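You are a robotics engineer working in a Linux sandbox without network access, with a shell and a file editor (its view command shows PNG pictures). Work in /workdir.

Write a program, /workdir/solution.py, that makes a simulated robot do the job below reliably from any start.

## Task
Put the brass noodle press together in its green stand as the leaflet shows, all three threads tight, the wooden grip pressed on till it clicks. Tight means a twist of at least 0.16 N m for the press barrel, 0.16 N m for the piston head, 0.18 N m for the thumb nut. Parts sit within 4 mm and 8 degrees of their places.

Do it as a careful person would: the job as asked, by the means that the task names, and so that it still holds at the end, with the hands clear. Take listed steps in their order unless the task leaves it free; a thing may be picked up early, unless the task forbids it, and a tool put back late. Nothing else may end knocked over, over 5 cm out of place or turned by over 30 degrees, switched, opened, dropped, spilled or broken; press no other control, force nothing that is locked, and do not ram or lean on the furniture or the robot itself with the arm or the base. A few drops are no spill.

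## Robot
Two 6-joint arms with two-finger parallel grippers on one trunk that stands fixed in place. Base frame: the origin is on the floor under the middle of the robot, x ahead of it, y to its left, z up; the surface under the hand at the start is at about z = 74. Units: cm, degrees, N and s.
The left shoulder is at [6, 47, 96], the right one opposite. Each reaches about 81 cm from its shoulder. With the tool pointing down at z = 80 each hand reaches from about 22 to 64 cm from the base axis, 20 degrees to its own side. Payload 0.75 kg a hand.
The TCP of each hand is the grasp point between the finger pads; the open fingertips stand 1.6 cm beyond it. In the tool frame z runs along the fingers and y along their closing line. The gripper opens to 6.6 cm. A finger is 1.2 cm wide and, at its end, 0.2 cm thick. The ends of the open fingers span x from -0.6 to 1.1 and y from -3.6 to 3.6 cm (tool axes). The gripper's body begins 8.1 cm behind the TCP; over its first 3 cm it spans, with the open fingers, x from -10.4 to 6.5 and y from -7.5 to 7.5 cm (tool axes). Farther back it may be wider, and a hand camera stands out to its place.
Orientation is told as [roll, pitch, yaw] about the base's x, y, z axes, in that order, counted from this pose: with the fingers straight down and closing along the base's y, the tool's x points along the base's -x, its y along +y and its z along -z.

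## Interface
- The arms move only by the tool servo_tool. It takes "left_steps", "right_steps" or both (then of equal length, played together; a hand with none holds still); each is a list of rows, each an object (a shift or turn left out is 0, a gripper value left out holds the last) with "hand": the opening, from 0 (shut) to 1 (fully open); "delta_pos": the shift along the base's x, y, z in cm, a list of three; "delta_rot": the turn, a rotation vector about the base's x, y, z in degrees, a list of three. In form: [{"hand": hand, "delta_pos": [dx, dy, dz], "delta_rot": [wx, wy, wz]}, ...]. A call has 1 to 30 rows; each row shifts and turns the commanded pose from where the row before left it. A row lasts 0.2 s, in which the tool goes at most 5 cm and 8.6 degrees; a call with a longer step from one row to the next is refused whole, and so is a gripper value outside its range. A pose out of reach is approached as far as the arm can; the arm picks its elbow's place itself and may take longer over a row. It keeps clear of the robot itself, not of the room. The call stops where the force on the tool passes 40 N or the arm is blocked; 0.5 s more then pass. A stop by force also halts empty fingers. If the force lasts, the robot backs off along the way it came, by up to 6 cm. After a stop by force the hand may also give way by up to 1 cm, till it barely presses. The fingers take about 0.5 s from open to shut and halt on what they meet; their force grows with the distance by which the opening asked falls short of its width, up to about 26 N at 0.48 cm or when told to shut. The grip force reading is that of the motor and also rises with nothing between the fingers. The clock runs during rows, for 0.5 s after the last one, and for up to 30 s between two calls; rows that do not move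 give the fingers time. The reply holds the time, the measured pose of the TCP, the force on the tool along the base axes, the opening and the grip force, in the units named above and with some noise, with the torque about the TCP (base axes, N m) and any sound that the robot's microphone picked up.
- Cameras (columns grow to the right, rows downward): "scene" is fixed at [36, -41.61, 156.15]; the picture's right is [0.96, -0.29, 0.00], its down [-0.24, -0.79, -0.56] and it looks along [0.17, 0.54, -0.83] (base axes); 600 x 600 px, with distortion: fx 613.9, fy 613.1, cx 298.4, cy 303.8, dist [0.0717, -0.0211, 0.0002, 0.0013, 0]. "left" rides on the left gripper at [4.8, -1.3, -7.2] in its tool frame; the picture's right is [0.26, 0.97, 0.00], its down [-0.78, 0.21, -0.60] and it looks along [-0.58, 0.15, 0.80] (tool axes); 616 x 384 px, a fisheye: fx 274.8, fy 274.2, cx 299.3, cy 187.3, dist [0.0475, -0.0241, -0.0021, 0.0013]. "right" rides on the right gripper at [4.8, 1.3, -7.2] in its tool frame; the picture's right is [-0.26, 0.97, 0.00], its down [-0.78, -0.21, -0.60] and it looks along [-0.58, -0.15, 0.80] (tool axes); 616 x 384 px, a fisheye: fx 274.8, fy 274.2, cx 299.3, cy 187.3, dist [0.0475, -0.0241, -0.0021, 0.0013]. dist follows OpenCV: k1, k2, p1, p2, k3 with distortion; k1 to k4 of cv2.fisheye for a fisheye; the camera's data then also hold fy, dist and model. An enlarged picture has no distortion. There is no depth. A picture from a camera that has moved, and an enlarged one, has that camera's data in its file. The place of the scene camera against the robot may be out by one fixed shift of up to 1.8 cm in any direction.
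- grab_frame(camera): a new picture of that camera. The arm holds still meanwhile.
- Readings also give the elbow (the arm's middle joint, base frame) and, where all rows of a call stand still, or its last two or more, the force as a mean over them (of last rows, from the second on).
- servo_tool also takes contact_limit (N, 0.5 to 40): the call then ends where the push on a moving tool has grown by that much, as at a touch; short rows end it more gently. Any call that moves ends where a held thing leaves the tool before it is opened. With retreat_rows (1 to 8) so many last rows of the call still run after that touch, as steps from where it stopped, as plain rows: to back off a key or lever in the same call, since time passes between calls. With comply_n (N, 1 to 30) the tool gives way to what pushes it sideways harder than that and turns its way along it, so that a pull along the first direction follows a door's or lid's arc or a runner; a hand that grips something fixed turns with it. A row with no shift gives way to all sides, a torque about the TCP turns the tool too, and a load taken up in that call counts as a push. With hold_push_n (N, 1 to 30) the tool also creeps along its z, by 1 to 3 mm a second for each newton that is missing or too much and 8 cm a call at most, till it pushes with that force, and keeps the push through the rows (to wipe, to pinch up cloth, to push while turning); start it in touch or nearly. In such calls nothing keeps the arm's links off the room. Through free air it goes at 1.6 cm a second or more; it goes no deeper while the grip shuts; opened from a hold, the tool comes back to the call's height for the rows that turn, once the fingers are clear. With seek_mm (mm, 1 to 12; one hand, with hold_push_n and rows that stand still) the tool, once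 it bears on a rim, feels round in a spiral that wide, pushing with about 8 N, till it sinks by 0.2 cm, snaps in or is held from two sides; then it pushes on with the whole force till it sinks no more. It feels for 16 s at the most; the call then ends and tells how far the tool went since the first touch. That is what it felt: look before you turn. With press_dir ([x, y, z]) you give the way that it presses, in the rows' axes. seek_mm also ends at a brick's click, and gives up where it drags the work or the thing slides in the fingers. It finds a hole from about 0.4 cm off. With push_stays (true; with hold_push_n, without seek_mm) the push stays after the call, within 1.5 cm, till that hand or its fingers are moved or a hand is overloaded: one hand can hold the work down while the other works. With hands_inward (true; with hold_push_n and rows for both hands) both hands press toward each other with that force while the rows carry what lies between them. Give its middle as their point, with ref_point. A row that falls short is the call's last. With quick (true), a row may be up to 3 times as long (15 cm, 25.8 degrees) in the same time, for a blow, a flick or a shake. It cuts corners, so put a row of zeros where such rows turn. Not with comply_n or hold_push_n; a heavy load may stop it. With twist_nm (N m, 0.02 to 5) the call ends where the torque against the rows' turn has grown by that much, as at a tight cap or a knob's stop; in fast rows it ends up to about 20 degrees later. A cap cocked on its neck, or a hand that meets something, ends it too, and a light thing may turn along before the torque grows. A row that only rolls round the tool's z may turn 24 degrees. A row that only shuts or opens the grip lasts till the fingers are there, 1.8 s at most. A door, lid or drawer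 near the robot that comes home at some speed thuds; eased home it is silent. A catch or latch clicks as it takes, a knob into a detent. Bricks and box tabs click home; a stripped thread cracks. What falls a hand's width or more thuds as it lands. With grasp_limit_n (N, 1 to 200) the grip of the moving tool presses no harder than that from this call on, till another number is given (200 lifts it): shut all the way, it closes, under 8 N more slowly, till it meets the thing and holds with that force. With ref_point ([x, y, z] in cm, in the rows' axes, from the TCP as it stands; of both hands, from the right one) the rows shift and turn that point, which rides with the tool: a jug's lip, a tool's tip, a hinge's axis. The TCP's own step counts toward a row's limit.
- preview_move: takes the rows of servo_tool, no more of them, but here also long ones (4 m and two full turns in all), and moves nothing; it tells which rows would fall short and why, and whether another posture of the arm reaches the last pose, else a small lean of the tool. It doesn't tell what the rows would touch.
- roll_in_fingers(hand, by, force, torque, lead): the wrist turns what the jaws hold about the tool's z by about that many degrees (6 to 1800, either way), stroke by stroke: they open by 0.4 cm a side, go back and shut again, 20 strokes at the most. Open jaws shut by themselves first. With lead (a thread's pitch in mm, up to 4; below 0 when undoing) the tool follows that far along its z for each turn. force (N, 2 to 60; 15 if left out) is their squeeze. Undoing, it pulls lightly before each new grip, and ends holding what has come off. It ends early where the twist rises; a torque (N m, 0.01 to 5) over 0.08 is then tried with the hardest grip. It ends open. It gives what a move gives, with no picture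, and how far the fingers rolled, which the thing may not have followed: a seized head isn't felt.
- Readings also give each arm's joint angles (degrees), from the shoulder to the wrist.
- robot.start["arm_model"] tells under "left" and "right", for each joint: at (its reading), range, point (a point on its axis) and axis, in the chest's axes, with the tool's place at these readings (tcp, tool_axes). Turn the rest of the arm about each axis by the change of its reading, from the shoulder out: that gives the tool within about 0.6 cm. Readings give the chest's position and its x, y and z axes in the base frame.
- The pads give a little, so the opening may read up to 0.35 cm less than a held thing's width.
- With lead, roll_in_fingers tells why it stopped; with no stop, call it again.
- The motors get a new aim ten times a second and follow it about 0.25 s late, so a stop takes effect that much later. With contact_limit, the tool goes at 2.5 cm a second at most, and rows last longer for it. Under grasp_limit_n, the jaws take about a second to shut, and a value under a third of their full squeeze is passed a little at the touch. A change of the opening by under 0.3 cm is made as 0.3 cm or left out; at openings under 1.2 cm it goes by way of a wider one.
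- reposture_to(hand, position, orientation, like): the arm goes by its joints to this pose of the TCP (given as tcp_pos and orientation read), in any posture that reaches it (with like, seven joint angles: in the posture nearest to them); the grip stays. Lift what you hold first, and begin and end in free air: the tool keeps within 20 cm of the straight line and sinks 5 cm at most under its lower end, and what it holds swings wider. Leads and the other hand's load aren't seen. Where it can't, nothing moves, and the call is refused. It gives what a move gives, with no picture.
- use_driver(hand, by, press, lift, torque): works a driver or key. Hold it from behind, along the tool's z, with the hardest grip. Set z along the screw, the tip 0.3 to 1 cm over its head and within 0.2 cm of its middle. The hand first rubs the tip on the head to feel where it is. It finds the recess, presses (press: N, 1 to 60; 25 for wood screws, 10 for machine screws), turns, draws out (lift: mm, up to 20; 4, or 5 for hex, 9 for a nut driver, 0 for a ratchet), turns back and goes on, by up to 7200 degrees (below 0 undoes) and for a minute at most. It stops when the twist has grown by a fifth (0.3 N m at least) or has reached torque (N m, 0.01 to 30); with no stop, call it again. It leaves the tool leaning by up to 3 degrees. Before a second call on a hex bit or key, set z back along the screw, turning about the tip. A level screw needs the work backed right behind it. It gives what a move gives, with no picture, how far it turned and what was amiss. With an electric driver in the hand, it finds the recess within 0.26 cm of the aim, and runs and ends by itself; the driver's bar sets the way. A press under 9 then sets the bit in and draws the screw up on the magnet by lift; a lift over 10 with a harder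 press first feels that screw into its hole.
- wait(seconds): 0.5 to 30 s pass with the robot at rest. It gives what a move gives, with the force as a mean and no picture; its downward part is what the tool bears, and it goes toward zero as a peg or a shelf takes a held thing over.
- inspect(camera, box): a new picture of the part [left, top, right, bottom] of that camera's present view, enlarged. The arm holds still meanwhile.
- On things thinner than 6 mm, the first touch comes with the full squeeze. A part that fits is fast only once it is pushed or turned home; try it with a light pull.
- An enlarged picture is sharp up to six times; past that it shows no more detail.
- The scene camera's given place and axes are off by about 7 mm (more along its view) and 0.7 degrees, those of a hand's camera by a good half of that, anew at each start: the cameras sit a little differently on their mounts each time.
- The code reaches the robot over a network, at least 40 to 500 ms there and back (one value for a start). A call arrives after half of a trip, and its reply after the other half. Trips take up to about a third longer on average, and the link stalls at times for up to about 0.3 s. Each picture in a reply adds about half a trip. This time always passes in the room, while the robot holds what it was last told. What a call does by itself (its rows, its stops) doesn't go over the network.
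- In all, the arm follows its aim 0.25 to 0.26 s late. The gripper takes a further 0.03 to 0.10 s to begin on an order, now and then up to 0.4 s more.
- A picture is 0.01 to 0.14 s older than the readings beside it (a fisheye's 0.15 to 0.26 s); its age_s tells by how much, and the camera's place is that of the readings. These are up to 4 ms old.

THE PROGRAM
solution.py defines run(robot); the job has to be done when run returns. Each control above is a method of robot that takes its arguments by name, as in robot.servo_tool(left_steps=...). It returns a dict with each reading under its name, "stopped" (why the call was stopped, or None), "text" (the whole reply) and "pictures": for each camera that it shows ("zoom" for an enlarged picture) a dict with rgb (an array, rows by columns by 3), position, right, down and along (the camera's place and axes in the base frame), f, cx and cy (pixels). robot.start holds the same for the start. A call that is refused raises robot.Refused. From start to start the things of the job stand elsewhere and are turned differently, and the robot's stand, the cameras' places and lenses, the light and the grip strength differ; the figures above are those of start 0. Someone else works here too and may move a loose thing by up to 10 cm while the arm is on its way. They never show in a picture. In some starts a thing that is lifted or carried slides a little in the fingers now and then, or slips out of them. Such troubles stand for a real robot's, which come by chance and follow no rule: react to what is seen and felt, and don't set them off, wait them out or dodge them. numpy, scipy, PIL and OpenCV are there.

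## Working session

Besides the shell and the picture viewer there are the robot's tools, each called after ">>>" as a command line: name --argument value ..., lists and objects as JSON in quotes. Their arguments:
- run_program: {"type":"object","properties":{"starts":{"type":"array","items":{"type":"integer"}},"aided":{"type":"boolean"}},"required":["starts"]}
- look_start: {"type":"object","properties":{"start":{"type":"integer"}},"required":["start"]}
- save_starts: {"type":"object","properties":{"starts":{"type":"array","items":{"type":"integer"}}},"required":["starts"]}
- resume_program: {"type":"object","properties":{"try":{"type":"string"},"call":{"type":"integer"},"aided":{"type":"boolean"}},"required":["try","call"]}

Start 0 reads:
time_s: 0.0
left_tcp_pos: [37.59, 18.14, 101.12]
left_orientation: [0.8, 0.9, -0.2]
left_force: [0.3, -0.5, 1.2]
left_torque: [0.01, 0.06, -0.01]
left_opening: 6.59
left_gripper_force: 0.0
left_joint angles: [42.4, 14.6, 0.0, 80.0, 0.0, 86.6, 42.2]
left_elbow: [15.81, 38.0, 123.49]
right_tcp_pos: [32.73, -13.14, 99.21]
right_orientation: [-1.0, 0.8, 0.3]
right_force: [-0.4, -0.5, 1.0]
right_torque: [-0.04, -0.03, 0.0]
right_opening: 6.59
right_gripper_force: 0.0
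right_joint angles: [51.7, 15.7, 0.0, 82.1, 0.1, 83.5, 51.3]
right_elbow: [14.59, -36.1, 123.27]
chest position: [-0.01, 0.0, 95.99]
chest axes: [[1.0, 0.0, 0.0], [0.0, 1.0, 0.0], [0.0, 0.0, 1.0]]
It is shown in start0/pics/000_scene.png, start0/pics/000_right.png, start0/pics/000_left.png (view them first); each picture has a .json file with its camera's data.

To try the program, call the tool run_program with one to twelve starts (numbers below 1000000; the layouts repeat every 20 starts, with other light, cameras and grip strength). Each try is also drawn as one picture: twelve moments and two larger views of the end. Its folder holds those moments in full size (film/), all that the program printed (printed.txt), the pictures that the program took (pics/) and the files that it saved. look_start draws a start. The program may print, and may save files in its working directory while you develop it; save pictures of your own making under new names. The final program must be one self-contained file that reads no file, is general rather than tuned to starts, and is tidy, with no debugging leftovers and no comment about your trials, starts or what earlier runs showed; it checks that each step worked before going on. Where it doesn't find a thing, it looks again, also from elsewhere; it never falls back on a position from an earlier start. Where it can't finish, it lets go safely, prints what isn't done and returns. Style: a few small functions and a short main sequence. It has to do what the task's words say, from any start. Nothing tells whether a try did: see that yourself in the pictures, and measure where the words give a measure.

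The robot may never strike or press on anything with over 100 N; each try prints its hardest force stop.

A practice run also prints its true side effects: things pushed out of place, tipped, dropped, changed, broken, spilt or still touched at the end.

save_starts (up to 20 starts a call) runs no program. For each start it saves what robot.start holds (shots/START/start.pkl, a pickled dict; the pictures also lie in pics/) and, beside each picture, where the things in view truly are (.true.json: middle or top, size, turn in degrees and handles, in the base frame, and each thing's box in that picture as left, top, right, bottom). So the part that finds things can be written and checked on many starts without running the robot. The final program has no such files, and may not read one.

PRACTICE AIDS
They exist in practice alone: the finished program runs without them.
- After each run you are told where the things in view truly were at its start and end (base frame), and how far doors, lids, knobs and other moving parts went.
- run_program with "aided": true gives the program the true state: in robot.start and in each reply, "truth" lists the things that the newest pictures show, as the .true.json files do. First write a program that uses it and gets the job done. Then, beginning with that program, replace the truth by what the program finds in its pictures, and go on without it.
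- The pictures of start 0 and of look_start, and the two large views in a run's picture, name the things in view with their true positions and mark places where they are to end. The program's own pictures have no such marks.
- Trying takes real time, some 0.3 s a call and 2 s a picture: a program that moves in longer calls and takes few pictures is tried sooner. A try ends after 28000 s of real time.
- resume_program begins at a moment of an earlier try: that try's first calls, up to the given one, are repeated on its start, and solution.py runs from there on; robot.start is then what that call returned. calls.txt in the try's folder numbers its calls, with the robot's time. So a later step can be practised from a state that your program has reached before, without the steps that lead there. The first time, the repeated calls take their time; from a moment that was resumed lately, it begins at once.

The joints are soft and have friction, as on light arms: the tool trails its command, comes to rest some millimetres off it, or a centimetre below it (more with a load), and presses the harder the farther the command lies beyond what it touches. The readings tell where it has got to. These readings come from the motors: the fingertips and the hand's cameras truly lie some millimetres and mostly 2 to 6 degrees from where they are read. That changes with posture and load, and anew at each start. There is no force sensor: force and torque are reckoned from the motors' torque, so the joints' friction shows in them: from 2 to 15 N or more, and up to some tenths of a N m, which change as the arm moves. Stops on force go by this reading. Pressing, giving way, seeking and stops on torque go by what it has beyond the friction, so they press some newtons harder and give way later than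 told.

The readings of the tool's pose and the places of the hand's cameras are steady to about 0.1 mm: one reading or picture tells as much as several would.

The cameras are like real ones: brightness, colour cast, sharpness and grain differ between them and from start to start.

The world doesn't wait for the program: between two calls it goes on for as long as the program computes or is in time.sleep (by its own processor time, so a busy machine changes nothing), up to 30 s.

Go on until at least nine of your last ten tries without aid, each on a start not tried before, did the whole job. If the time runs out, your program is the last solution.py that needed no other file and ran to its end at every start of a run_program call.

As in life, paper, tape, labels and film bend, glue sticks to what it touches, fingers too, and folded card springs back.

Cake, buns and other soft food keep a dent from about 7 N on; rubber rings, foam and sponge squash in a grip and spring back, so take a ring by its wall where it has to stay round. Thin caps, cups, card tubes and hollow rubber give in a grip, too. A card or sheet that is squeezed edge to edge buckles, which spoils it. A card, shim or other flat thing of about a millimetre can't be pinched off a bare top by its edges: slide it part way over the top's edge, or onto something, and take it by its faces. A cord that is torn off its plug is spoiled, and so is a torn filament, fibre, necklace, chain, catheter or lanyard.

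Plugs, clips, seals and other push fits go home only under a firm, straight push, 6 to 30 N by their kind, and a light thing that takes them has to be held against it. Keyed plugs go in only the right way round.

```bash
cd /workdir; ls -laR . | head -60; cat start0/pics/*.json; nproc; free -g; python3 -c "import cv2, scipy, numpy; print(cv2.__version__, scipy.__version__, numpy.__version__)"; pip list 2>/dev/null
```

```text
.:
total 16
drwxr-xr-x  4 agent agent 4096 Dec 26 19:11 .
drwxr-xr-x 22 root  root  4096 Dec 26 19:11 ..
drwxr-xr-x  2 agent agent 4096 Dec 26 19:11 pics
drwxr-xr-x  3 agent agent 4096 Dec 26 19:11 start0

./pics:
total 8
drwxr-xr-x 2 agent agent 4096 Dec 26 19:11 .
drwxr-xr-x 4 agent agent 4096 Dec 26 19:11 ..

./start0:
total 12
drwxr-xr-x 3 agent agent 4096 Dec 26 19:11 .
drwxr-xr-x 4 agent agent 4096 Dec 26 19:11 ..
drwxr-xr-x 2 agent agent 4096 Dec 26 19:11 pics

./start0/pics:
total 1200
drwxr-xr-x 2 agent agent   4096 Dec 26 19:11 .
drwxr-xr-x 3 agent agent   4096 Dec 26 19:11 ..
-rw-r--r-- 1 agent agent    271 Jan  1  1970 000_left.json
-rw-r--r-- 1 agent agent 280814 Jan  1  1970 000_left.png
-rw-r--r-- 1 agent agent    273 Jan  1  1970 000_right.json
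-rw-r--r-- 1 agent agent 359842 Jan  1  1970 000_right.png
-rw-r--r-- 1 agent agent    271 Jan  1  1970 000_scene.json
-rw-r--r-- 1 agent agent 564878 Jan  1  1970 000_scene.png
{"position": [32.88, 16.67, 108.35], "right": [-0.2526, 0.9674, 0.0182], "down": [0.7855, 0.194, 0.5877], "along": [0.565, 0.1627, -0.8089], "f": 274.8, "cx": 299.3, "cy": 187.3, "fy": 274.2, "dist": [0.0475, -0.0241, -0.0021, 0.0013], "model": "fisheye", "age_s": 0.206}{"position": [27.99, -11.77, 106.48], "right": [0.2507, 0.9678, -0.0204], "down": [0.7854, -0.191, 0.5889], "along": [0.566, -0.1636, -0.808], "f": 274.8, "cx": 299.3, "cy": 187.3, "fy": 274.2, "dist": [0.0475, -0.0241, -0.0021, 0.0013], "model": "fisheye", "age_s": 0.247}{"position": [36.0, -41.61, 156.15], "right": [0.9558, -0.294, 0.0], "down": [-0.2427, -0.789, -0.5644], "along": [0.166, 0.5395, -0.8255], "f": 613.9, "cx": 298.4, "cy": 303.8, "fy": 613.1, "dist": [0.0717, -0.0211, 0.0002, 0.0013, 0], "model": "radial", "age_s": 0.096}2
               total        used        free      shared  buff/cache   available
Mem:               3           0           3           0           0           3
Swap:              0           0           0
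4.12.0 1.16.1 2.3.5
```

View /workdir/start0/pics/000_scene.png

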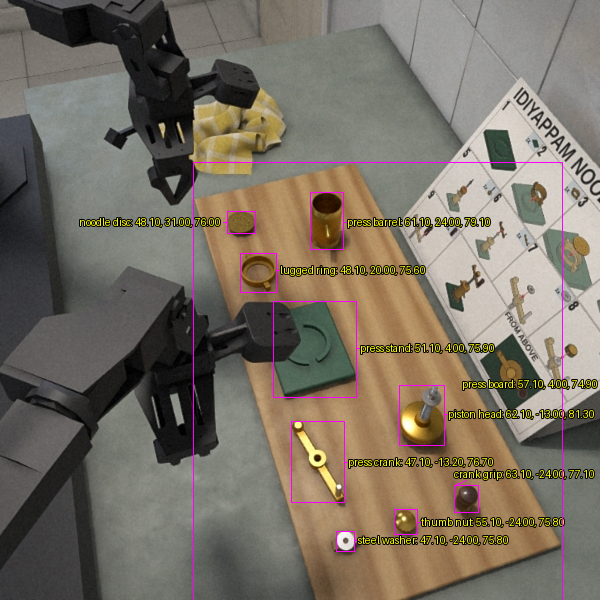

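View /workdir/start0/pics/000_right.png

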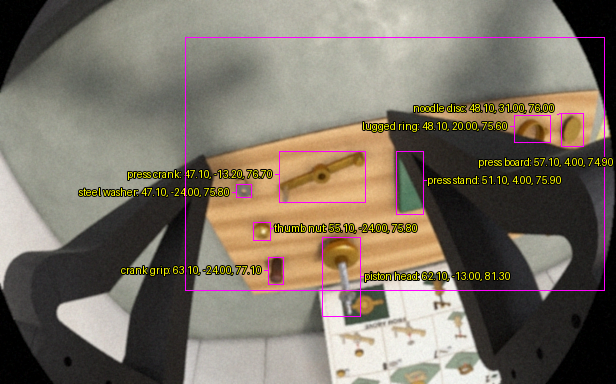

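View /workdir/start0/pics/000_left.png

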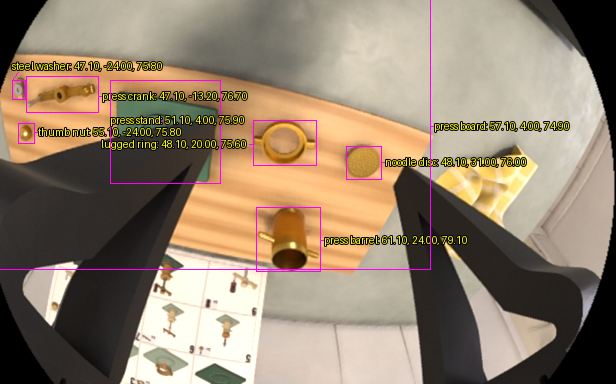

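>>> save_starts --starts '[0,1,2,3,4,5,6,7,8,9,10,11,12,13,14,15,16,17,18,19]'

```text
shots/0: start.pkl, pics/000_scene.true.json, pics/000_right.true.json, pics/000_left.true.json
shots/1: start.pkl, pics/000_scene.true.json, pics/000_right.true.json, pics/000_left.true.json
shots/2: start.pkl, pics/000_scene.true.json, pics/000_right.true.json, pics/000_left.true.json
shots/3: start.pkl, pics/000_scene.true.json, pics/000_right.true.json, pics/000_left.true.json
shots/4: start.pkl, pics/000_scene.true.json, pics/000_right.true.json, pics/000_left.true.json
shots/5: start.pkl, pics/000_scene.true.json, pics/000_right.true.json, pics/000_left.true.json
shots/6: start.pkl, pics/000_scene.true.json, pics/000_right.true.json, pics/000_left.true.json
shots/7: start.pkl, pics/000_scene.true.json, pics/000_right.true.json, pics/000_left.true.json
shots/8: start.pkl, pics/000_scene.true.json, pics/000_right.true.json, pics/000_left.true.json
shots/9: start.pkl, pics/000_scene.true.json, pics/000_right.true.json, pics/000_left.true.json
shots/10: start.pkl, pics/000_scene.true.json, pics/000_right.true.json, pics/000_left.true.json
shots/11: start.pkl, pics/000_scene.true.json, pics/000_right.true.json, pics/000_left.true.json
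shots/12: start.pkl, pics/000_scene.true.json, pics/000_right.true.json, pics/000_left.true.json
shots/13: start.pkl, pics/000_scene.true.json, pics/000_right.true.json, pics/000_left.true.json
shots/14: start.pkl, pics/000_scene.true.json, pics/000_right.true.json, pics/000_left.true.json
shots/15: start.pkl, pics/000_scene.true.json, pics/000_right.true.json, pics/000_left.true.json
shots/16: start.pkl, pics/000_scene.true.json, pics/000_right.true.json, pics/000_left.true.json
shots/17: start.pkl, pics/000_scene.true.json, pics/000_right.true.json, pics/000_left.true.json
shots/18: start.pkl, pics/000_scene.true.json, pics/000_right.true.json, pics/000_left.true.json
shots/19: start.pkl, pics/000_scene.true.json, pics/000_right.true.json, pics/000_left.true.json
```

```bash
cd /workdir; ls -R shots | head -40; cat shots/0/pics/*scene.true.json; python3 -c "
import pickle
s=pickle.load(open('shots/0/start.pkl','rb'))
for k,v in s.items():
    if k=='pictures':
        for c,p in v.items(): print(c,{a:b for a,b in p.items() if a!='rgb'})
    else: print(k,':',v)
"
```

```text
shots:
0
1
10
11
12
13
14
15
16
17
18
19
2
3
4
5
6
7
8
9

shots/0:
pics
start.pkl

shots/0/pics:
000_left.json
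000_left.png
000_left.true.json
000_right.json
000_right.png
000_right.true.json
000_scene.json
000_scene.png
000_scene.true.json

shots/1:
pics
start.pkl
{"time_s": 0.0, "things": [{"name": "lugged ring", "centre": [48.1, 20.0, 75.6], "size": [8.0, 5.8, 1.5], "yaw": -80.0, "tilt": 0, "foot_top_z": [74.9, 76.4], "box": [240, 253, 276, 292]}, {"name": "noodle disc", "centre": [48.1, 31.0, 76.0], "size": [4.8, 4.8, 0.2], "yaw": -90.0, "tilt": 0, "foot_top_z": [75.9, 76.1], "box": [227, 211, 255, 233]}, {"name": "press crank", "centre": [47.1, -13.2, 76.7], "size": [12.0, 2.3, 3.7], "yaw": -78.0, "tilt": 0, "foot_top_z": [74.9, 78.6], "box": [291, 421, 344, 502]}, {"name": "steel washer", "centre": [47.1, -24.0, 75.8], "size": [2.2, 2.2, 0.3], "yaw": -90.0, "tilt": 0, "foot_top_z": [75.7, 76.0], "box": [336, 531, 354, 551]}, {"name": "press barrel", "centre": [61.1, 24.0, 79.1], "size": [9.8, 5.0, 8.5], "yaw": -105.0, "tilt": 0, "foot_top_z": [74.9, 83.4], "box": [310, 192, 343, 249]}, {"name": "piston head", "centre": [62.1, -13.0, 81.3], "size": [5.8, 5.8, 12.9], "yaw": -90.0, "tilt": 0, "foot_top_z": [74.9, 87.8], "box": [399, 385, 444, 445]}, {"name": "thumb nut", "centre": [55.1, -24.0, 75.8], "size": [2.6, 2.5, 1.8], "yaw": -90.0, "tilt": 0, "foot_top_z": [74.9, 76.7], "box": [394, 509, 417, 534]}, {"name": "crank grip", "centre": [63.1, -24.0, 77.1], "size": [2.5, 2.4, 4.5], "yaw": -90.0, "tilt": 0, "foot_top_z": [74.9, 79.4], "box": [454, 485, 478, 512]}, {"name": "press stand", "centre": [51.1, 4.0, 75.9], "size": [14.0, 11.0, 2.1], "yaw": -90.0, "tilt": 0, "foot_top_z": [74.9, 77.0], "box": [273, 301, 356, 397]}, {"name": "press board", "centre": [57.1, 4.0, 74.9], "size": [72.0, 31.0, 1.9], "yaw": -90.0, "tilt": 0, "foot_top_z": [74.0, 75.9], "box": [193, 162, 562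, 612]}]}stopped : None
text : time_s: 0.0
left_tcp_pos: [37.59, 18.14, 101.12]
left_orientation: [0.8, 0.9, -0.2]
left_force: [0.3, -0.5, 1.2]
left_torque: [0.01, 0.06, -0.01]
left_opening: 6.59
left_gripper_force: 0.0
left_joint angles: [42.4, 14.6, 0.0, 80.0, 0.0, 86.6, 42.2]
left_elbow: [15.81, 38.0, 123.49]
right_tcp_pos: [32.73, -13.14, 99.21]
right_orientation: [-1.0, 0.8, 0.3]
right_force: [-0.4, -0.5, 1.0]
right_torque: [-0.04, -0.03, 0.0]
right_opening: 6.59
right_gripper_force: 0.0
right_joint angles: [51.7, 15.7, 0.0, 82.1, 0.1, 83.5, 51.3]
right_elbow: [14.59, -36.1, 123.27]
chest position: [-0.01, 0.0, 95.99]
chest axes: [[1.0, 0.0, 0.0], [0.0, 1.0, 0.0], [0.0, 0.0, 1.0]]
time_s : 0.0
left_tcp_pos : [37.59, 18.14, 101.12]
left_orientation : [0.8, 0.9, -0.2]
left_force : [0.3, -0.5, 1.2]
left_torque : [0.01, 0.06, -0.01]
left_opening : 6.59
left_gripper_force : 0.0
left_joint angles : [42.4, 14.6, 0.0, 80.0, 0.0, 86.6, 42.2]
left_elbow : [15.81, 38.0, 123.49]
right_tcp_pos : [32.73, -13.14, 99.21]
right_orientation : [-1.0, 0.8, 0.3]
right_force : [-0.4, -0.5, 1.0]
right_torque : [-0.04, -0.03, 0.0]
right_opening : 6.59
right_gripper_force : 0.0
right_joint angles : [51.7, 15.7, 0.0, 82.1, 0.1, 83.5, 51.3]
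right_elbow : [14.59, -36.1, 123.27]
chest position : [-0.01, 0.0, 95.99]
chest axes : [[1.0, 0.0, 0.0], [0.0, 1.0, 0.0], [0.0, 0.0, 1.0]]
scene {'position': array([ 36.  , -41.61, 156.15]), 'right': array([ 0.9558, -0.294 ,  0.    ]), 'down': array([-0.2427, -0.789 , -0.5644]), 'along': array([ 0.166 ,  0.5395, -0.8255]), 'f': 613.9, 'cx': 298.4, 'cy': 303.8, 'fy': 613.1, 'dist': array([ 0.0717, -0.0211,  0.0002,  0.0013,  0.    ]), 'model': 'radial', 'age_s': 0.096}
right {'position': array([ 27.99, -11.77, 106.48]), 'right': array([ 0.2507,  0.9678, -0.0204]), 'down': array([ 0.7854, -0.191 ,  0.5889]), 'along': array([ 0.566 , -0.1636, -0.808 ]), 'f': 274.8, 'cx': 299.3, 'cy': 187.3, 'fy': 274.2, 'dist': array([ 0.0475, -0.0241, -0.0021,  0.0013]), 'model': 'fisheye', 'age_s': 0.247}
left {'position': array([ 32.88,  16.67, 108.35]), 'right': array([-0.2526,  0.9674,  0.0182]), 'down': array([0.7855, 0.194 , 0.5877]), 'along': array([ 0.565 ,  0.1627, -0.8089]), 'f': 274.8, 'cx': 299.3, 'cy': 187.3, 'fy': 274.2, 'dist': array([ 0.0475, -0.0241, -0.0021,  0.0013]), 'model': 'fisheye', 'age_s': 0.206}
arm_model : {'left': {'at': [42.41, 14.62, 0.0, 80.04, 0.0, 86.59, 42.19], 'range': [[-175.0, 175.0], [-104.0, 70.0], [0.0, 0.0], [2.0, 178.0], [-175.0, 175.0], [-105.0, 126.0], [-175.0, 175.0]], 'point': [[6.0, 47.0, -4.8], [6.0, 47.0, 0.0], [6.0, 47.0, 0.0], [15.85, 38.01, 27.52], [30.56, 24.56, 25.9], [37.92, 17.84, 25.09], [37.75, 17.99, 14.61]], 'axis': [[0.0, 0.0, -1.0], [0.6744, 0.7383, 0.0], [0.0, 0.0, 0.0], [0.6744, 0.7383, 0.0], [-0.7359, 0.6722, 0.0813], [0.6744, 0.7383, 0.0], [0.0161, -0.0147, 0.9998]], 'slides': [False, False, False, False, False, False, False], 'tcp': [37.61, 18.13, 5.12], 'tool_axes': [[-0.9999, 0.003, 0.0154], [0.0032, 0.9999, 0.0147], [-0.0153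, 0.0147, -0.9998]]}, 'right': {'at': [51.66, 15.74, 0.0, 82.08, 0.06, 83.49, 51.29], 'range': [[-175.0, 175.0], [-104.0, 70.0], [0.0, 0.0], [2.0, 178.0], [-175.0, 175.0], [-105.0, 126.0], [-175.0, 175.0]], 'point': [[6.0, -47.0, -4.81], [6.0, -47.0, 0.0], [6.0, -47.0, 0.0], [14.6, -36.12, 27.26], [26.89, -20.58, 24.54], [33.04, -12.81, 23.18], [32.88, -12.99, 12.71]], 'axis': [[0.0, 0.0, 1.0], [-0.7844, 0.6203, 0.0], [0.0, 0.0, 0.0], [-0.7844, 0.6203, 0.0], [0.6145, 0.7771, -0.136], [-0.7843, 0.6204, 0.0011], [-0.015, -0.0172, -0.9997]], 'slides': [False, False, False, False, False, False, False], 'tcp': [32.74, -13.15, 3.21], 'tool_axes': [[-0.9999, -0.0054, 0.0143], [-0.0057, 0.9998, -0.0172], [-0.0142, -0.0172, -0.9998]]}}
```

```bash
cd /workdir; python3 -c "
import json,pickle
for i in range(20):
    t=json.load(open(f'shots/{i}/pics/000_scene.true.json'))
    s=pickle.load(open(f'shots/{i}/start.pkl','rb'))
    print(i, s['left_tcp_pos'], s['right_tcp_pos'], s['pictures']['scene']['position'], s['pictures']['scene']['along'], s['chest position'])
    for x in t['things']: print('   ',x['name'],x['centre'],x['size'],x['yaw'],x['foot_top_z'])
"
python3 -c "
from PIL import Image
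for k in range(2):
    im=Image.new('RGB',(2000,1000)) 
    for j in range(8):
        im.paste(Image.open(f'/workdir/shots/{k*8+j}/pics/000_scene.png').resize((500,500)),((j%4)*500,(j//4)*500))
    im.save(f'/tmp/m{k}.png')
"
```

```text
0 [37.59, 18.14, 101.12] [32.73, -13.14, 99.21] [ 36.   -41.61 156.15] [ 0.166   0.5395 -0.8255] [-0.01, 0.0, 95.99]
    lugged ring [48.1, 20.0, 75.6] [8.0, 5.8, 1.5] -80.0 [74.9, 76.4]
    noodle disc [48.1, 31.0, 76.0] [4.8, 4.8, 0.2] -90.0 [75.9, 76.1]
    press crank [47.1, -13.2, 76.7] [12.0, 2.3, 3.7] -78.0 [74.9, 78.6]
    steel washer [47.1, -24.0, 75.8] [2.2, 2.2, 0.3] -90.0 [75.7, 76.0]
    press barrel [61.1, 24.0, 79.1] [9.8, 5.0, 8.5] -105.0 [74.9, 83.4]
    piston head [62.1, -13.0, 81.3] [5.8, 5.8, 12.9] -90.0 [74.9, 87.8]
    thumb nut [55.1, -24.0, 75.8] [2.6, 2.5, 1.8] -90.0 [74.9, 76.7]
    crank grip [63.1, -24.0, 77.1] [2.5, 2.4, 4.5] -90.0 [74.9, 79.4]
    press stand [51.1, 4.0, 75.9] [14.0, 11.0, 2.1] -90.0 [74.9, 77.0]
    press board [57.1, 4.0, 74.9] [72.0, 31.0, 1.9] -90.0 [74.0, 75.9]
1 [26.32, 12.12, 106.85] [32.4, -14.14, 102.69] [ 23.44  50.59 151.36] [ 0.3611 -0.5223 -0.7725] [-0.01, -0.01, 96.0]
    lugged ring [48.1, 20.0, 75.6] [8.0, 5.8, 1.5] -80.0 [74.9, 76.4]
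    noodle disc [48.1, 31.0, 76.0] [4.8, 4.8, 0.2] -90.0 [75.9, 76.1]
    press crank [47.1, -13.2, 76.7] [12.0, 2.3, 3.7] -78.0 [74.9, 78.6]
    steel washer [47.1, -24.0, 75.8] [2.2, 2.2, 0.3] -90.0 [75.7, 76.0]
    press barrel [61.1, 24.0, 79.1] [9.8, 5.0, 8.5] -105.0 [74.9, 83.4]
    piston head [62.1, -13.0, 81.3] [5.8, 5.8, 12.9] -90.0 [74.9, 87.8]
    thumb nut [55.1, -24.0, 75.8] [2.6, 2.5, 1.8] -90.0 [74.9, 76.7]
    crank grip [63.1, -24.0, 77.1] [2.5, 2.4, 4.5] -90.0 [74.9, 79.4]
    press stand [51.1, 4.0, 75.9] [14.0, 11.0, 2.1] -90.0 [74.9, 77.0]
    press board [57.1, 4.0, 74.9] [72.0, 31.0, 1.9] -90.0 [74.0, 75.9]
2 [27.22, 10.0, 106.78] [33.78, -10.03, 103.74] [ 34.64 -58.82 138.2 ] [ 0.174   0.7494 -0.6388] [-0.02, -0.0, 95.99]
    lugged ring [48.1, 20.0, 75.6] [8.0, 5.8, 1.5] -80.0 [74.9, 76.4]
    noodle disc [48.1, 31.0, 76.0] [4.8, 4.8, 0.2] -90.0 [75.9, 76.1]
    press crank [47.1, -13.2, 76.7] [12.0, 2.3, 3.7] -78.0 [74.9, 78.6]
    steel washer [47.1, -24.0, 75.8] [2.2, 2.2, 0.3] -90.0 [75.7, 76.0]
    press barrel [61.1, 24.0, 79.1] [9.8, 5.0, 8.5] -105.0 [74.9, 83.4]
    piston head [62.1, -13.0, 81.3] [5.8, 5.8, 12.9] -90.0 [74.9, 87.8]
    thumb nut [55.1, -24.0, 75.8] [2.6, 2.5, 1.8] -90.0 [74.9, 76.7]
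    crank grip [63.1, -24.0, 77.1] [2.5, 2.4, 4.5] -90.0 [74.9, 79.4]
    press stand [51.1, 4.0, 75.9] [14.0, 11.0, 2.1] -90.0 [74.9, 77.0]
    press board [57.1, 4.0, 74.9] [72.0, 31.0, 1.9] -90.0 [74.0, 75.9]
3 [27.04, 10.34, 107.31] [31.68, -15.72, 103.19] [ 31.45  69.74 132.66] [ 0.2279 -0.7772 -0.5865] [-0.0, -0.01, 96.0]
    lugged ring [48.1, 20.0, 75.6] [8.0, 5.8, 1.5] -80.0 [74.9, 76.4]
    noodle disc [48.1, 31.0, 76.0] [4.8, 4.8, 0.2] -90.0 [75.9, 76.1]
    press crank [47.1, -13.2, 76.7] [12.0, 2.3, 3.7] -78.0 [74.9, 78.6]
    steel washer [47.1, -24.0, 75.8] [2.2, 2.2, 0.3] -90.0 [75.7, 76.0]
    press barrel [61.1, 24.0, 79.1] [9.8, 5.0, 8.5] -105.0 [74.9, 83.4]
    piston head [62.1, -13.0, 81.3] [5.8, 5.8, 12.9] -90.0 [74.9, 87.8]
    thumb nut [55.1, -24.0, 75.8] [2.6, 2.5, 1.8] -90.0 [74.9, 76.7]
    crank grip [63.1, -24.0, 77.1] [2.5, 2.4, 4.5] -90.0 [74.9, 79.4]
    press stand [51.1, 4.0, 75.9] [14.0, 11.0, 2.1] -90.0 [74.9, 77.0]
    press board [57.1, 4.0, 74.9] [72.0, 31.0, 1.9] -90.0 [74.0, 75.9]
4 [32.94, 12.83, 101.22] [33.54, -11.0, 100.12] [ 33.65  58.89 147.8 ] [ 0.1901 -0.6432 -0.7417] [0.02, -0.0, 96.0]
    lugged ring [48.1, 20.0, 75.6] [8.0, 5.8, 1.5] -80.0 [74.9, 76.4]
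    noodle disc [48.1, 31.0, 76.0] [4.8, 4.8, 0.2] -90.0 [75.9, 76.1]
    press crank [47.1, -13.2, 76.7] [12.0, 2.3, 3.7] -78.0 [74.9, 78.6]
    steel washer [47.1, -24.0, 75.8] [2.2, 2.2, 0.3] -90.0 [75.7, 76.0]
    press barrel [61.1, 24.0, 79.1] [9.8, 5.0, 8.5] -105.0 [74.9, 83.4]
    piston head [62.1, -13.0, 81.3] [5.8, 5.8, 12.9] -90.0 [74.9, 87.8]
    thumb nut [55.1, -24.0, 75.8] [2.6, 2.5, 1.8] -90.0 [74.9, 76.7]
    crank grip [63.1, -24.0, 77.1] [2.5, 2.4, 4.5] -90.0 [74.9, 79.4]
    press stand [51.1, 4.0, 75.9] [14.0, 11.0, 2.1] -90.0 [74.9, 77.0]
    press board [57.1, 4.0, 74.9] [72.0, 31.0, 1.9] -90.0 [74.0, 75.9]
5 [40.11, 23.19, 102.47] [39.48, -13.09, 95.93] [ 24.54 -40.33 153.5 ] [ 0.2855  0.541  -0.7911] [-0.0, 0.0, 96.01]
    lugged ring [48.1, 20.0, 75.6] [8.0, 5.8, 1.5] -80.0 [74.9, 76.4]
    noodle disc [48.1, 31.0, 76.0] [4.8, 4.8, 0.2] -90.0 [75.9, 76.1]
    press crank [47.1, -13.2, 76.7] [12.0, 2.3, 3.7] -78.0 [74.9, 78.6]
    steel washer [47.1, -24.0, 75.8] [2.2, 2.2, 0.3] -90.0 [75.7, 76.0]
    press barrel [61.1, 24.0, 79.1] [9.8, 5.0, 8.5] -105.0 [74.9, 83.4]
    piston head [62.1, -13.0, 81.3] [5.8, 5.8, 12.9] -90.0 [74.9, 87.8]
    thumb nut [55.1, -24.0, 75.8] [2.6, 2.5, 1.8] -90.0 [74.9, 76.7]
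    crank grip [63.1, -24.0, 77.1] [2.5, 2.4, 4.5] -90.0 [74.9, 79.4]
    press stand [51.1, 4.0, 75.9] [14.0, 11.0, 2.1] -90.0 [74.9, 77.0]
    press board [57.1, 4.0, 74.9] [72.0, 31.0, 1.9] -90.0 [74.0, 75.9]Traceback (most recent call last):
  File "<string>", line 7, in <module>
    for x in t['things']: print('   ',x['name'],x['centre'],x['size'],x['yaw'],x['foot_top_z'])
                                                            ~^^^^^^^^
KeyError: 'size'
```

View /tmp/m0.png

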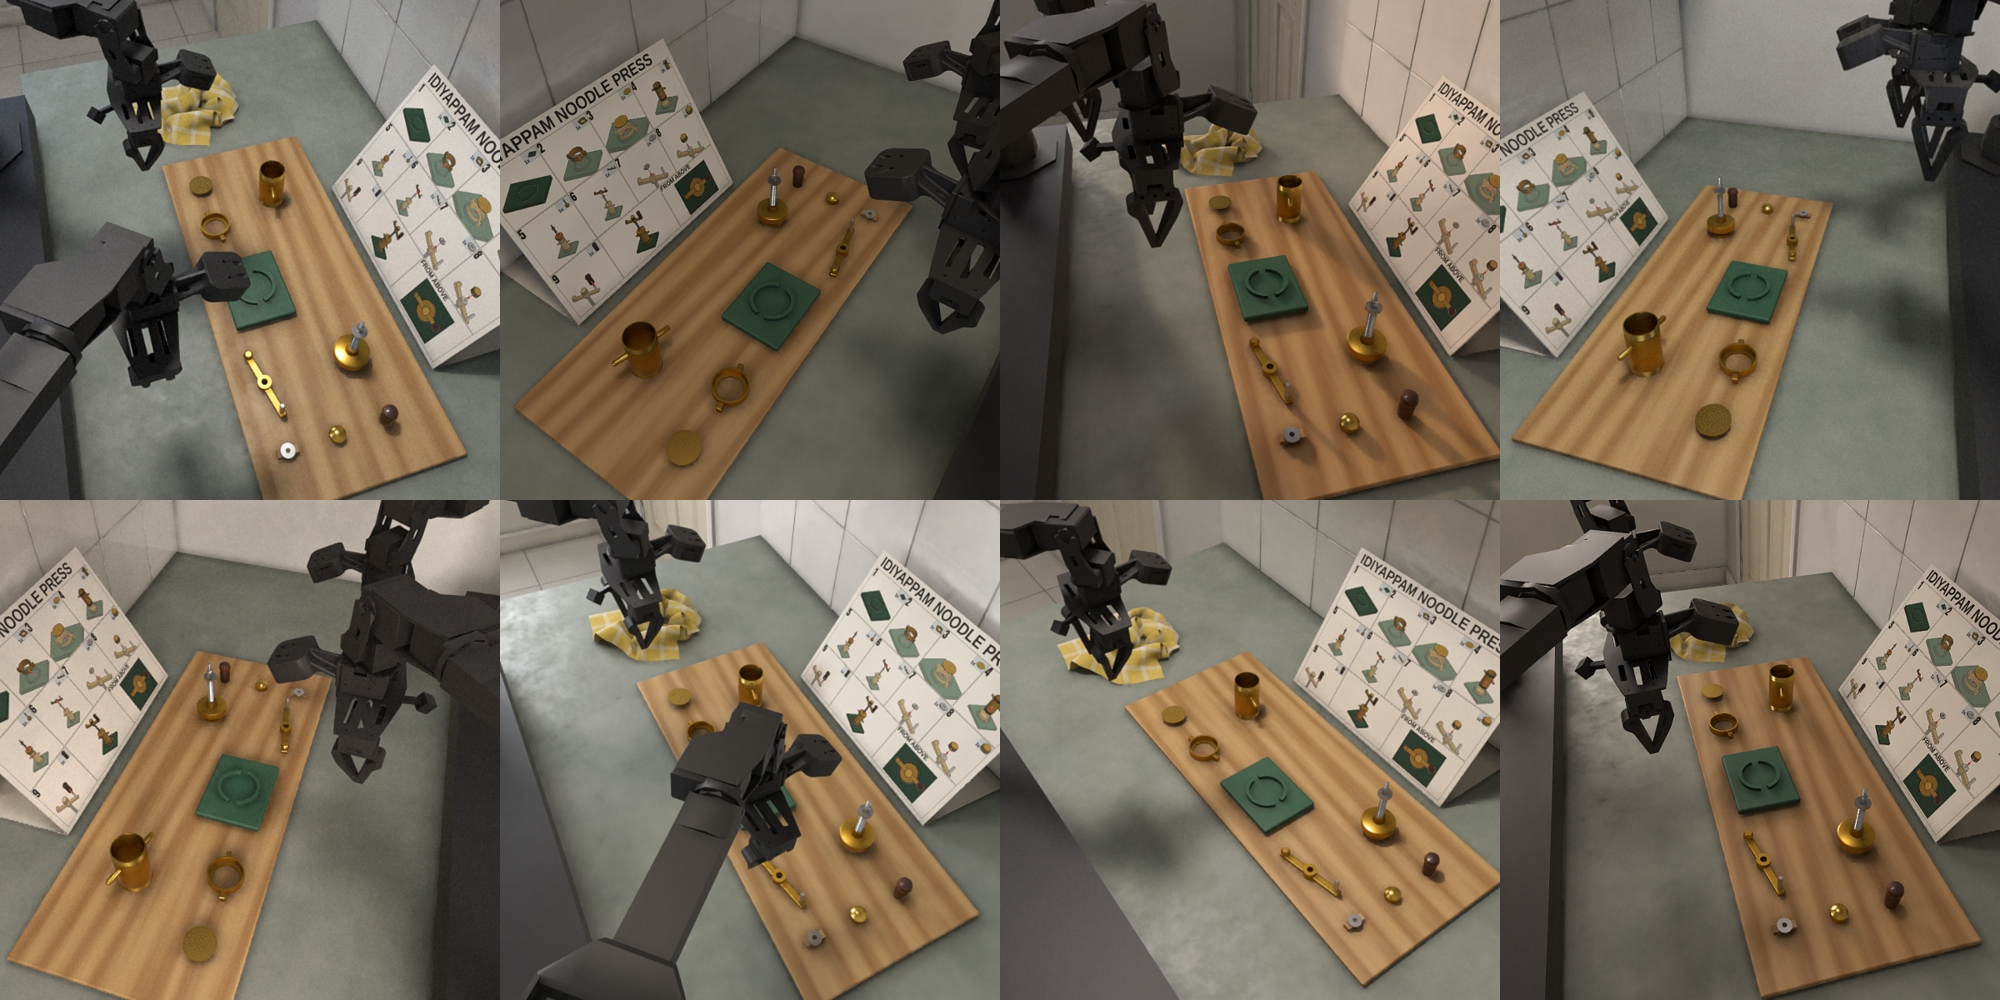

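```bash
cd /workdir; python3 -c "
import json,pickle
for i in range(20):
    d={}
    for c in ['scene','left','right']:
        t=json.load(open(f'shots/{i}/pics/000_{c}.true.json'))
        for x in t['things']:
            if 'size' in x: d[x['name']]=x
            else: print('    odd',c,x)
    s=pickle.load(open(f'shots/{i}/start.pkl','rb'))
    print(i, s['left_tcp_pos'], s['left_orientation'], s['right_tcp_pos'], s['right_orientation'], s['pictures']['scene']['position'])
    print('   ',' | '.join(f\"{k.split()[-1]} {v['centre']} {v['yaw']}\" for k,v in sorted(d.items())))
"
```

```text
0 [37.59, 18.14, 101.12] [0.8, 0.9, -0.2] [32.73, -13.14, 99.21] [-1.0, 0.8, 0.3] [ 36.   -41.61 156.15]
    grip [63.1, -24.0, 77.1] -90.0 | ring [48.1, 20.0, 75.6] -80.0 | disc [48.1, 31.0, 76.0] -90.0 | head [62.1, -13.0, 81.3] -90.0 | barrel [61.1, 24.0, 79.1] -105.0 | board [57.1, 4.0, 74.9] -90.0 | crank [47.1, -13.2, 76.7] -78.0 | stand [51.1, 4.0, 75.9] -90.0 | washer [47.1, -24.0, 75.8] -90.0 | nut [55.1, -24.0, 75.8] -90.0
1 [26.32, 12.12, 106.85] [1.0, 0.6, -0.2] [32.4, -14.14, 102.69] [-1.0, 0.7, 0.2] [ 23.44  50.59 151.36]
    grip [63.1, -24.0, 77.1] -90.0 | ring [48.1, 20.0, 75.6] -80.0 | disc [48.1, 31.0, 76.0] -90.0 | head [62.1, -13.0, 81.3] -90.0 | barrel [61.1, 24.0, 79.1] -105.0 | board [57.1, 4.0, 74.9] -90.0 | crank [47.1, -13.2, 76.7] -78.0 | stand [51.1, 4.0, 75.9] -90.0 | washer [47.1, -24.0, 75.8] -90.0 | nut [55.1, -24.0, 75.8] -90.0
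2 [27.22, 10.0, 106.78] [1.1, 0.6, -0.1] [33.78, -10.03, 103.74] [-1.0, 0.8, 0.4] [ 34.64 -58.82 138.2 ]
    grip [63.1, -24.0, 77.1] -90.0 | ring [48.1, 20.0, 75.6] -80.0 | disc [48.1, 31.0, 76.0] -90.0 | head [62.1, -13.0, 81.3] -90.0 | barrel [61.1, 24.0, 79.1] -105.0 | board [57.1, 4.0, 74.9] -90.0 | crank [47.1, -13.2, 76.7] -78.0 | stand [51.1, 4.0, 75.9] -90.0 | washer [47.1, -24.0, 75.8] -90.0 | nut [55.1, -24.0, 75.8] -90.0
3 [27.04, 10.34, 107.31] [1.0, 0.6, -0.2] [31.68, -15.72, 103.19] [-0.9, 0.8, 0.2] [ 31.45  69.74 132.66]
    grip [63.1, -24.0, 77.1] -90.0 | ring [48.1, 20.0, 75.6] -80.0 | disc [48.1, 31.0, 76.0] -90.0 | head [62.1, -13.0, 81.3] -90.0 | barrel [61.1, 24.0, 79.1] -105.0 | board [57.1, 4.0, 74.9] -90.0 | crank [47.1, -13.2, 76.7] -78.0 | stand [51.1, 4.0, 75.9] -90.0 | washer [47.1, -24.0, 75.8] -90.0 | nut [55.1, -24.0, 75.8] -90.0
4 [32.94, 12.83, 101.22] [0.9, 0.8, -0.2] [33.54, -11.0, 100.12] [-0.9, 0.8, 0.2] [ 33.65  58.89 147.8 ]
    grip [63.1, -24.0, 77.1] -90.0 | ring [48.1, 20.0, 75.6] -80.0 | disc [48.1, 31.0, 76.0] -90.0 | head [62.1, -13.0, 81.3] -90.0 | barrel [61.1, 24.0, 79.1] -105.0 | board [57.1, 4.0, 74.9] -90.0 | crank [47.1, -13.2, 76.7] -78.0 | stand [51.1, 4.0, 75.9] -90.0 | washer [47.1, -24.0, 75.8] -90.0 | nut [55.1, -24.0, 75.8] -90.0
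    odd scene {'name': 'yellow napkin', 'centre': [52.6, 56.5, 75.6], 'corners': [[44.0, 47.6, 74.4], [53.3, 43.6, 74.1], [60.8, 62.9, 76.3], [39.4, 67.2, 74.1]], 'top_z': 79.8, 'own_corners': [[56.7, 60.0, 74.1], [61.0, 49.7, 75.0], [53.3, 43.6, 74.1], [39.4, 67.2, 74.1]], 'lies_open': 0.34, 'box': [106, 105, 242, 194]}
    odd left {'name': 'yellow napkin', 'centre': [52.6, 56.5, 75.6], 'corners': [[44.0, 47.6, 74.4], [53.3, 43.6, 74.1], [60.8, 62.9, 76.3], [39.4, 67.2, 74.1]], 'top_z': 79.8, 'own_corners': [[56.7, 60.0, 74.1], [61.0, 49.7, 75.0], [53.3, 43.6, 74.1], [39.4, 67.2, 74.1]], 'lies_open': 0.34, 'box': [389, 89, 525, 213]}
    odd right {'name': 'yellow napkin', 'centre': [52.6, 56.5, 75.6], 'corners': [[44.0, 47.6, 74.4], [53.3, 43.6, 74.1], [60.8, 62.9, 76.3], [39.4, 67.2, 74.1]], 'top_z': 79.8, 'own_corners': [[56.7, 60.0, 74.1], [61.0, 49.7, 75.0], [53.3, 43.6, 74.1], [39.4, 67.2, 74.1]], 'lies_open': 0.34}
5 [40.11, 23.19, 102.47] [0.7, 1.0, -0.1] [39.48, -13.09, 95.93] [-1.0, 0.9, 0.4] [ 24.54 -40.33 153.5 ]
    grip [63.1, -24.0, 77.1] -90.0 | ring [48.1, 20.0, 75.6] -80.0 | disc [48.1, 31.0, 76.0] -90.0 | head [62.1, -13.0, 81.3] -90.0 | barrel [61.1, 24.0, 79.1] -105.0 | board [57.1, 4.0, 74.9] -90.0 | crank [47.1, -13.2, 76.7] -78.0 | stand [51.1, 4.0, 75.9] -90.0 | washer [47.1, -24.0, 75.8] -90.0 | nut [55.1, -24.0, 75.8] -90.0
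6 [30.94, 17.24, 107.88] [0.9, 0.7, -0.2] [26.22, -64.24, 105.08] [0.7, 0.8, -0.2] [  4.24 -56.54 169.8 ]
    grip [63.1, -24.0, 77.1] -90.0 | ring [48.1, 20.0, 75.6] -80.0 | disc [48.1, 31.0, 76.0] -90.0 | head [62.1, -13.0, 81.3] -90.0 | barrel [61.1, 24.0, 79.1] -105.0 | board [57.1, 4.0, 74.9] -90.0 | crank [47.1, -13.2, 76.7] -78.0 | stand [51.1, 4.0, 75.9] -90.0 | washer [47.1, -24.0, 75.8] -90.0 | nut [55.1, -24.0, 75.8] -90.0
7 [32.92, 12.84, 103.62] [1.1, 0.8, -0.2] [33.91, -9.48, 102.93] [-1.0, 0.9, 0.4] [ 34.18 -55.13 142.87]
    grip [63.1, -24.0, 77.1] -90.0 | ring [48.1, 20.0, 75.6] -80.0 | disc [48.1, 31.0, 76.0] -90.0 | head [62.1, -13.0, 81.3] -90.0 | barrel [61.1, 24.0, 79.1] -105.0 | board [57.1, 4.0, 74.9] -90.0 | crank [47.1, -13.2, 76.7] -78.0 | stand [51.1, 4.0, 75.9] -90.0 | washer [47.1, -24.0, 75.8] -90.0 | nut [55.1, -24.0, 75.8] -90.0
8 [27.15, 10.17, 106.66] [1.1, 0.7, -0.2] [32.62, -13.51, 104.04] [-1.0, 0.8, 0.2] [ 12.69  58.49 137.25]
    grip [63.1, -24.0, 77.1] -90.0 | ring [48.1, 20.0, 75.6] -80.0 | disc [48.1, 31.0, 76.0] -90.0 | head [62.1, -13.0, 81.3] -90.0 | barrel [61.1, 24.0, 79.1] -105.0 | board [57.1, 4.0, 74.9] -90.0 | crank [47.1, -13.2, 76.7] -78.0 | stand [51.1, 4.0, 75.9] -90.0 | washer [47.1, -24.0, 75.8] -90.0 | nut [55.1, -24.0, 75.8] -90.0
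9 [30.41, 18.21, 107.34] [0.9, 0.8, -0.2] [34.02, -9.21, 103.2] [-1.0, 0.8, 0.2] [ 28.15 -57.43 137.75]
    grip [63.1, -24.0, 77.1] -90.0 | ring [48.1, 20.0, 75.6] -80.0 | disc [48.1, 31.0, 76.0] -90.0 | head [62.1, -13.0, 81.3] -90.0 | barrel [61.1, 24.0, 79.1] -105.0 | board [57.1, 4.0, 74.9] -90.0 | crank [47.1, -13.2, 76.7] -78.0 | stand [51.1, 4.0, 75.9] -90.0 | washer [47.1, -24.0, 75.8] -90.0 | nut [55.1, -24.0, 75.8] -90.0
10 [32.93, 12.7, 101.92] [0.9, 0.8, -0.3] [38.67, -15.4, 96.02] [-0.9, 1.0, 0.3] [ 36.46  67.34 138.21]
    grip [63.1, -24.0, 77.1] -90.0 | ring [48.1, 20.0, 75.6] -80.0 | disc [48.1, 31.0, 76.0] -90.0 | head [62.1, -13.0, 81.3] -90.0 | barrel [61.1, 24.0, 79.1] -105.0 | board [57.1, 4.0, 74.9] -90.0 | crank [47.1, -13.2, 76.7] -78.0 | stand [51.1, 4.0, 75.9] -90.0 | washer [47.1, -24.0, 75.8] -90.0 | nut [55.1, -24.0, 75.8] -90.0
11 [31.04, 17.01, 105.84] [0.9, 0.8, -0.1] [26.35, -64.23, 107.7] [0.7, 0.9, -0.1] [ 36.48  67.92 142.93]
    grip [63.1, -24.0, 77.1] -90.0 | ring [48.1, 20.0, 75.6] -80.0 | disc [48.1, 31.0, 76.0] -90.0 | head [62.1, -13.0, 81.3] -90.0 | barrel [61.1, 24.0, 79.1] -105.0 | board [57.1, 4.0, 74.9] -90.0 | crank [47.1, -13.2, 76.7] -78.0 | stand [51.1, 4.0, 75.9] -90.0 | washer [47.1, -24.0, 75.8] -90.0 | nut [55.1, -24.0, 75.8] -90.0
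12 [26.39, 11.99, 108.09] [0.9, 0.7, -0.2] [32.81, -12.88, 100.6] [-1.0, 0.8, 0.3] [ 22.18  83.88 169.62]
    grip [63.1, -24.0, 77.1] -90.0 | ring [48.1, 20.0, 75.6] -80.0 | disc [48.1, 31.0, 76.0] -90.0 | head [62.1, -13.0, 81.3] -90.0 | barrel [61.1, 24.0, 79.1] -105.0 | board [57.1, 4.0, 74.9] -90.0 | crank [47.1, -13.2, 76.7] -78.0 | stand [51.1, 4.0, 75.9] -90.0 | washer [47.1, -24.0, 75.8] -90.0 | nut [55.1, -24.0, 75.8] -90.0
13 [30.62, 17.87, 108.84] [1.0, 0.8, 0.0] [37.74, -17.74, 98.87] [-0.8, 0.9, 0.3] [ 31.1  -40.4  155.63]
    grip [63.1, -24.0, 77.1] -90.0 | ring [48.1, 20.0, 75.6] -80.0 | disc [48.1, 31.0, 76.0] -90.0 | head [62.1, -13.0, 81.3] -90.0 | barrel [61.1, 24.0, 79.1] -105.0 | board [57.1, 4.0, 74.9] -90.0 | crank [47.1, -13.2, 76.7] -78.0 | stand [51.1, 4.0, 75.9] -90.0 | washer [47.1, -24.0, 75.8] -90.0 | nut [55.1, -24.0, 75.8] -90.0
14 [26.75, 11.25, 106.83] [1.1, 0.5, -0.1] [26.84, -10.73, 107.28] [-1.1, 0.6, 0.3] [ 23.04  67.   132.82]
    grip [63.1, -24.0, 77.1] -90.0 | ring [48.1, 20.0, 75.6] -80.0 | disc [48.1, 31.0, 76.0] -90.0 | head [62.1, -13.0, 81.3] -90.0 | barrel [61.1, 24.0, 79.1] -105.0 | board [57.1, 4.0, 74.9] -90.0 | crank [47.1, -13.2, 76.7] -78.0 | stand [51.1, 4.0, 75.9] -90.0 | washer [47.1, -24.0, 75.8] -90.0 | nut [55.1, -24.0, 75.8] -90.0
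15 [27.24, 9.92, 107.5] [1.1, 0.7, -0.1] [32.75, -13.18, 104.38] [-1.0, 0.8, 0.2] [ 29.63  59.11 146.05]
    grip [63.1, -24.0, 77.1] -90.0 | ring [48.1, 20.0, 75.6] -80.0 | disc [48.1, 31.0, 76.0] -90.0 | head [62.1, -13.0, 81.3] -90.0 | barrel [61.1, 24.0, 79.1] -105.0 | board [57.1, 4.0, 74.9] -90.0 | crank [47.1, -13.2, 76.7] -78.0 | stand [51.1, 4.0, 75.9] -90.0 | washer [47.1, -24.0, 75.8] -90.0 | nut [55.1, -24.0, 75.8] -90.0
16 [37.27, 18.99, 100.67] [0.8, 0.9, -0.2] [26.22, -64.25, 106.91] [0.6, 1.0, -0.2] [ 10.16 -58.24 172.89]
    grip [63.1, -24.0, 77.1] -90.0 | ring [48.1, 20.0, 75.6] -80.0 | disc [48.1, 31.0, 76.0] -90.0 | head [62.1, -13.0, 81.3] -90.0 | barrel [61.1, 24.0, 79.1] -105.0 | board [57.1, 4.0, 74.9] -90.0 | crank [47.1, -13.2, 76.7] -78.0 | stand [51.1, 4.0, 75.9] -90.0 | washer [47.1, -24.0, 75.8] -90.0 | nut [55.1, -24.0, 75.8] -90.0
17 [26.66, 11.32, 108.12] [1.1, 0.7, -0.2] [37.98, -17.24, 99.18] [-0.9, 0.8, 0.3] [ 30.37  65.15 139.21]
    grip [63.1, -24.0, 77.1] -90.0 | ring [48.1, 20.0, 75.6] -80.0 | disc [48.1, 31.0, 76.0] -90.0 | head [62.1, -13.0, 81.3] -90.0 | barrel [61.1, 24.0, 79.1] -105.0 | board [57.1, 4.0, 74.9] -90.0 | crank [47.1, -13.2, 76.7] -78.0 | stand [51.1, 4.0, 75.9] -90.0 | washer [47.1, -24.0, 75.8] -90.0 | nut [55.1, -24.0, 75.8] -90.0
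18 [37.28, 18.76, 100.13] [0.8, 1.0, -0.2] [26.96, -10.45, 106.54] [-1.0, 0.5, 0.3] [ 29.87 -52.87 144.11]
    grip [63.1, -24.0, 77.1] -90.0 | ring [48.1, 20.0, 75.6] -80.0 | disc [48.1, 31.0, 76.0] -90.0 | head [62.1, -13.0, 81.3] -90.0 | barrel [61.1, 24.0, 79.1] -105.0 | board [57.1, 4.0, 74.9] -90.0 | crank [47.1, -13.2, 76.7] -78.0 | stand [51.1, 4.0, 75.9] -90.0 | washer [47.1, -24.0, 75.8] -90.0 | nut [55.1, -24.0, 75.8] -90.0
19 [27.01, 10.5, 106.21] [1.0, 0.6, -0.1] [26.12, -64.13, 97.71] [0.8, 0.9, -0.1] [ 33.94  68.04 139.41]
    grip [63.1, -24.0, 77.1] -90.0 | ring [48.1, 20.0, 75.6] -80.0 | disc [48.1, 31.0, 76.0] -90.0 | head [62.1, -13.0, 81.3] -90.0 | barrel [61.1, 24.0, 79.1] -105.0 | board [57.1, 4.0, 74.9] -90.0 | crank [47.1, -13.2, 76.7] -78.0 | stand [51.1, 4.0, 75.9] -90.0 | washer [47.1, -24.0, 75.8] -90.0 | nut [55.1, -24.0, 75.8] -90.0
```

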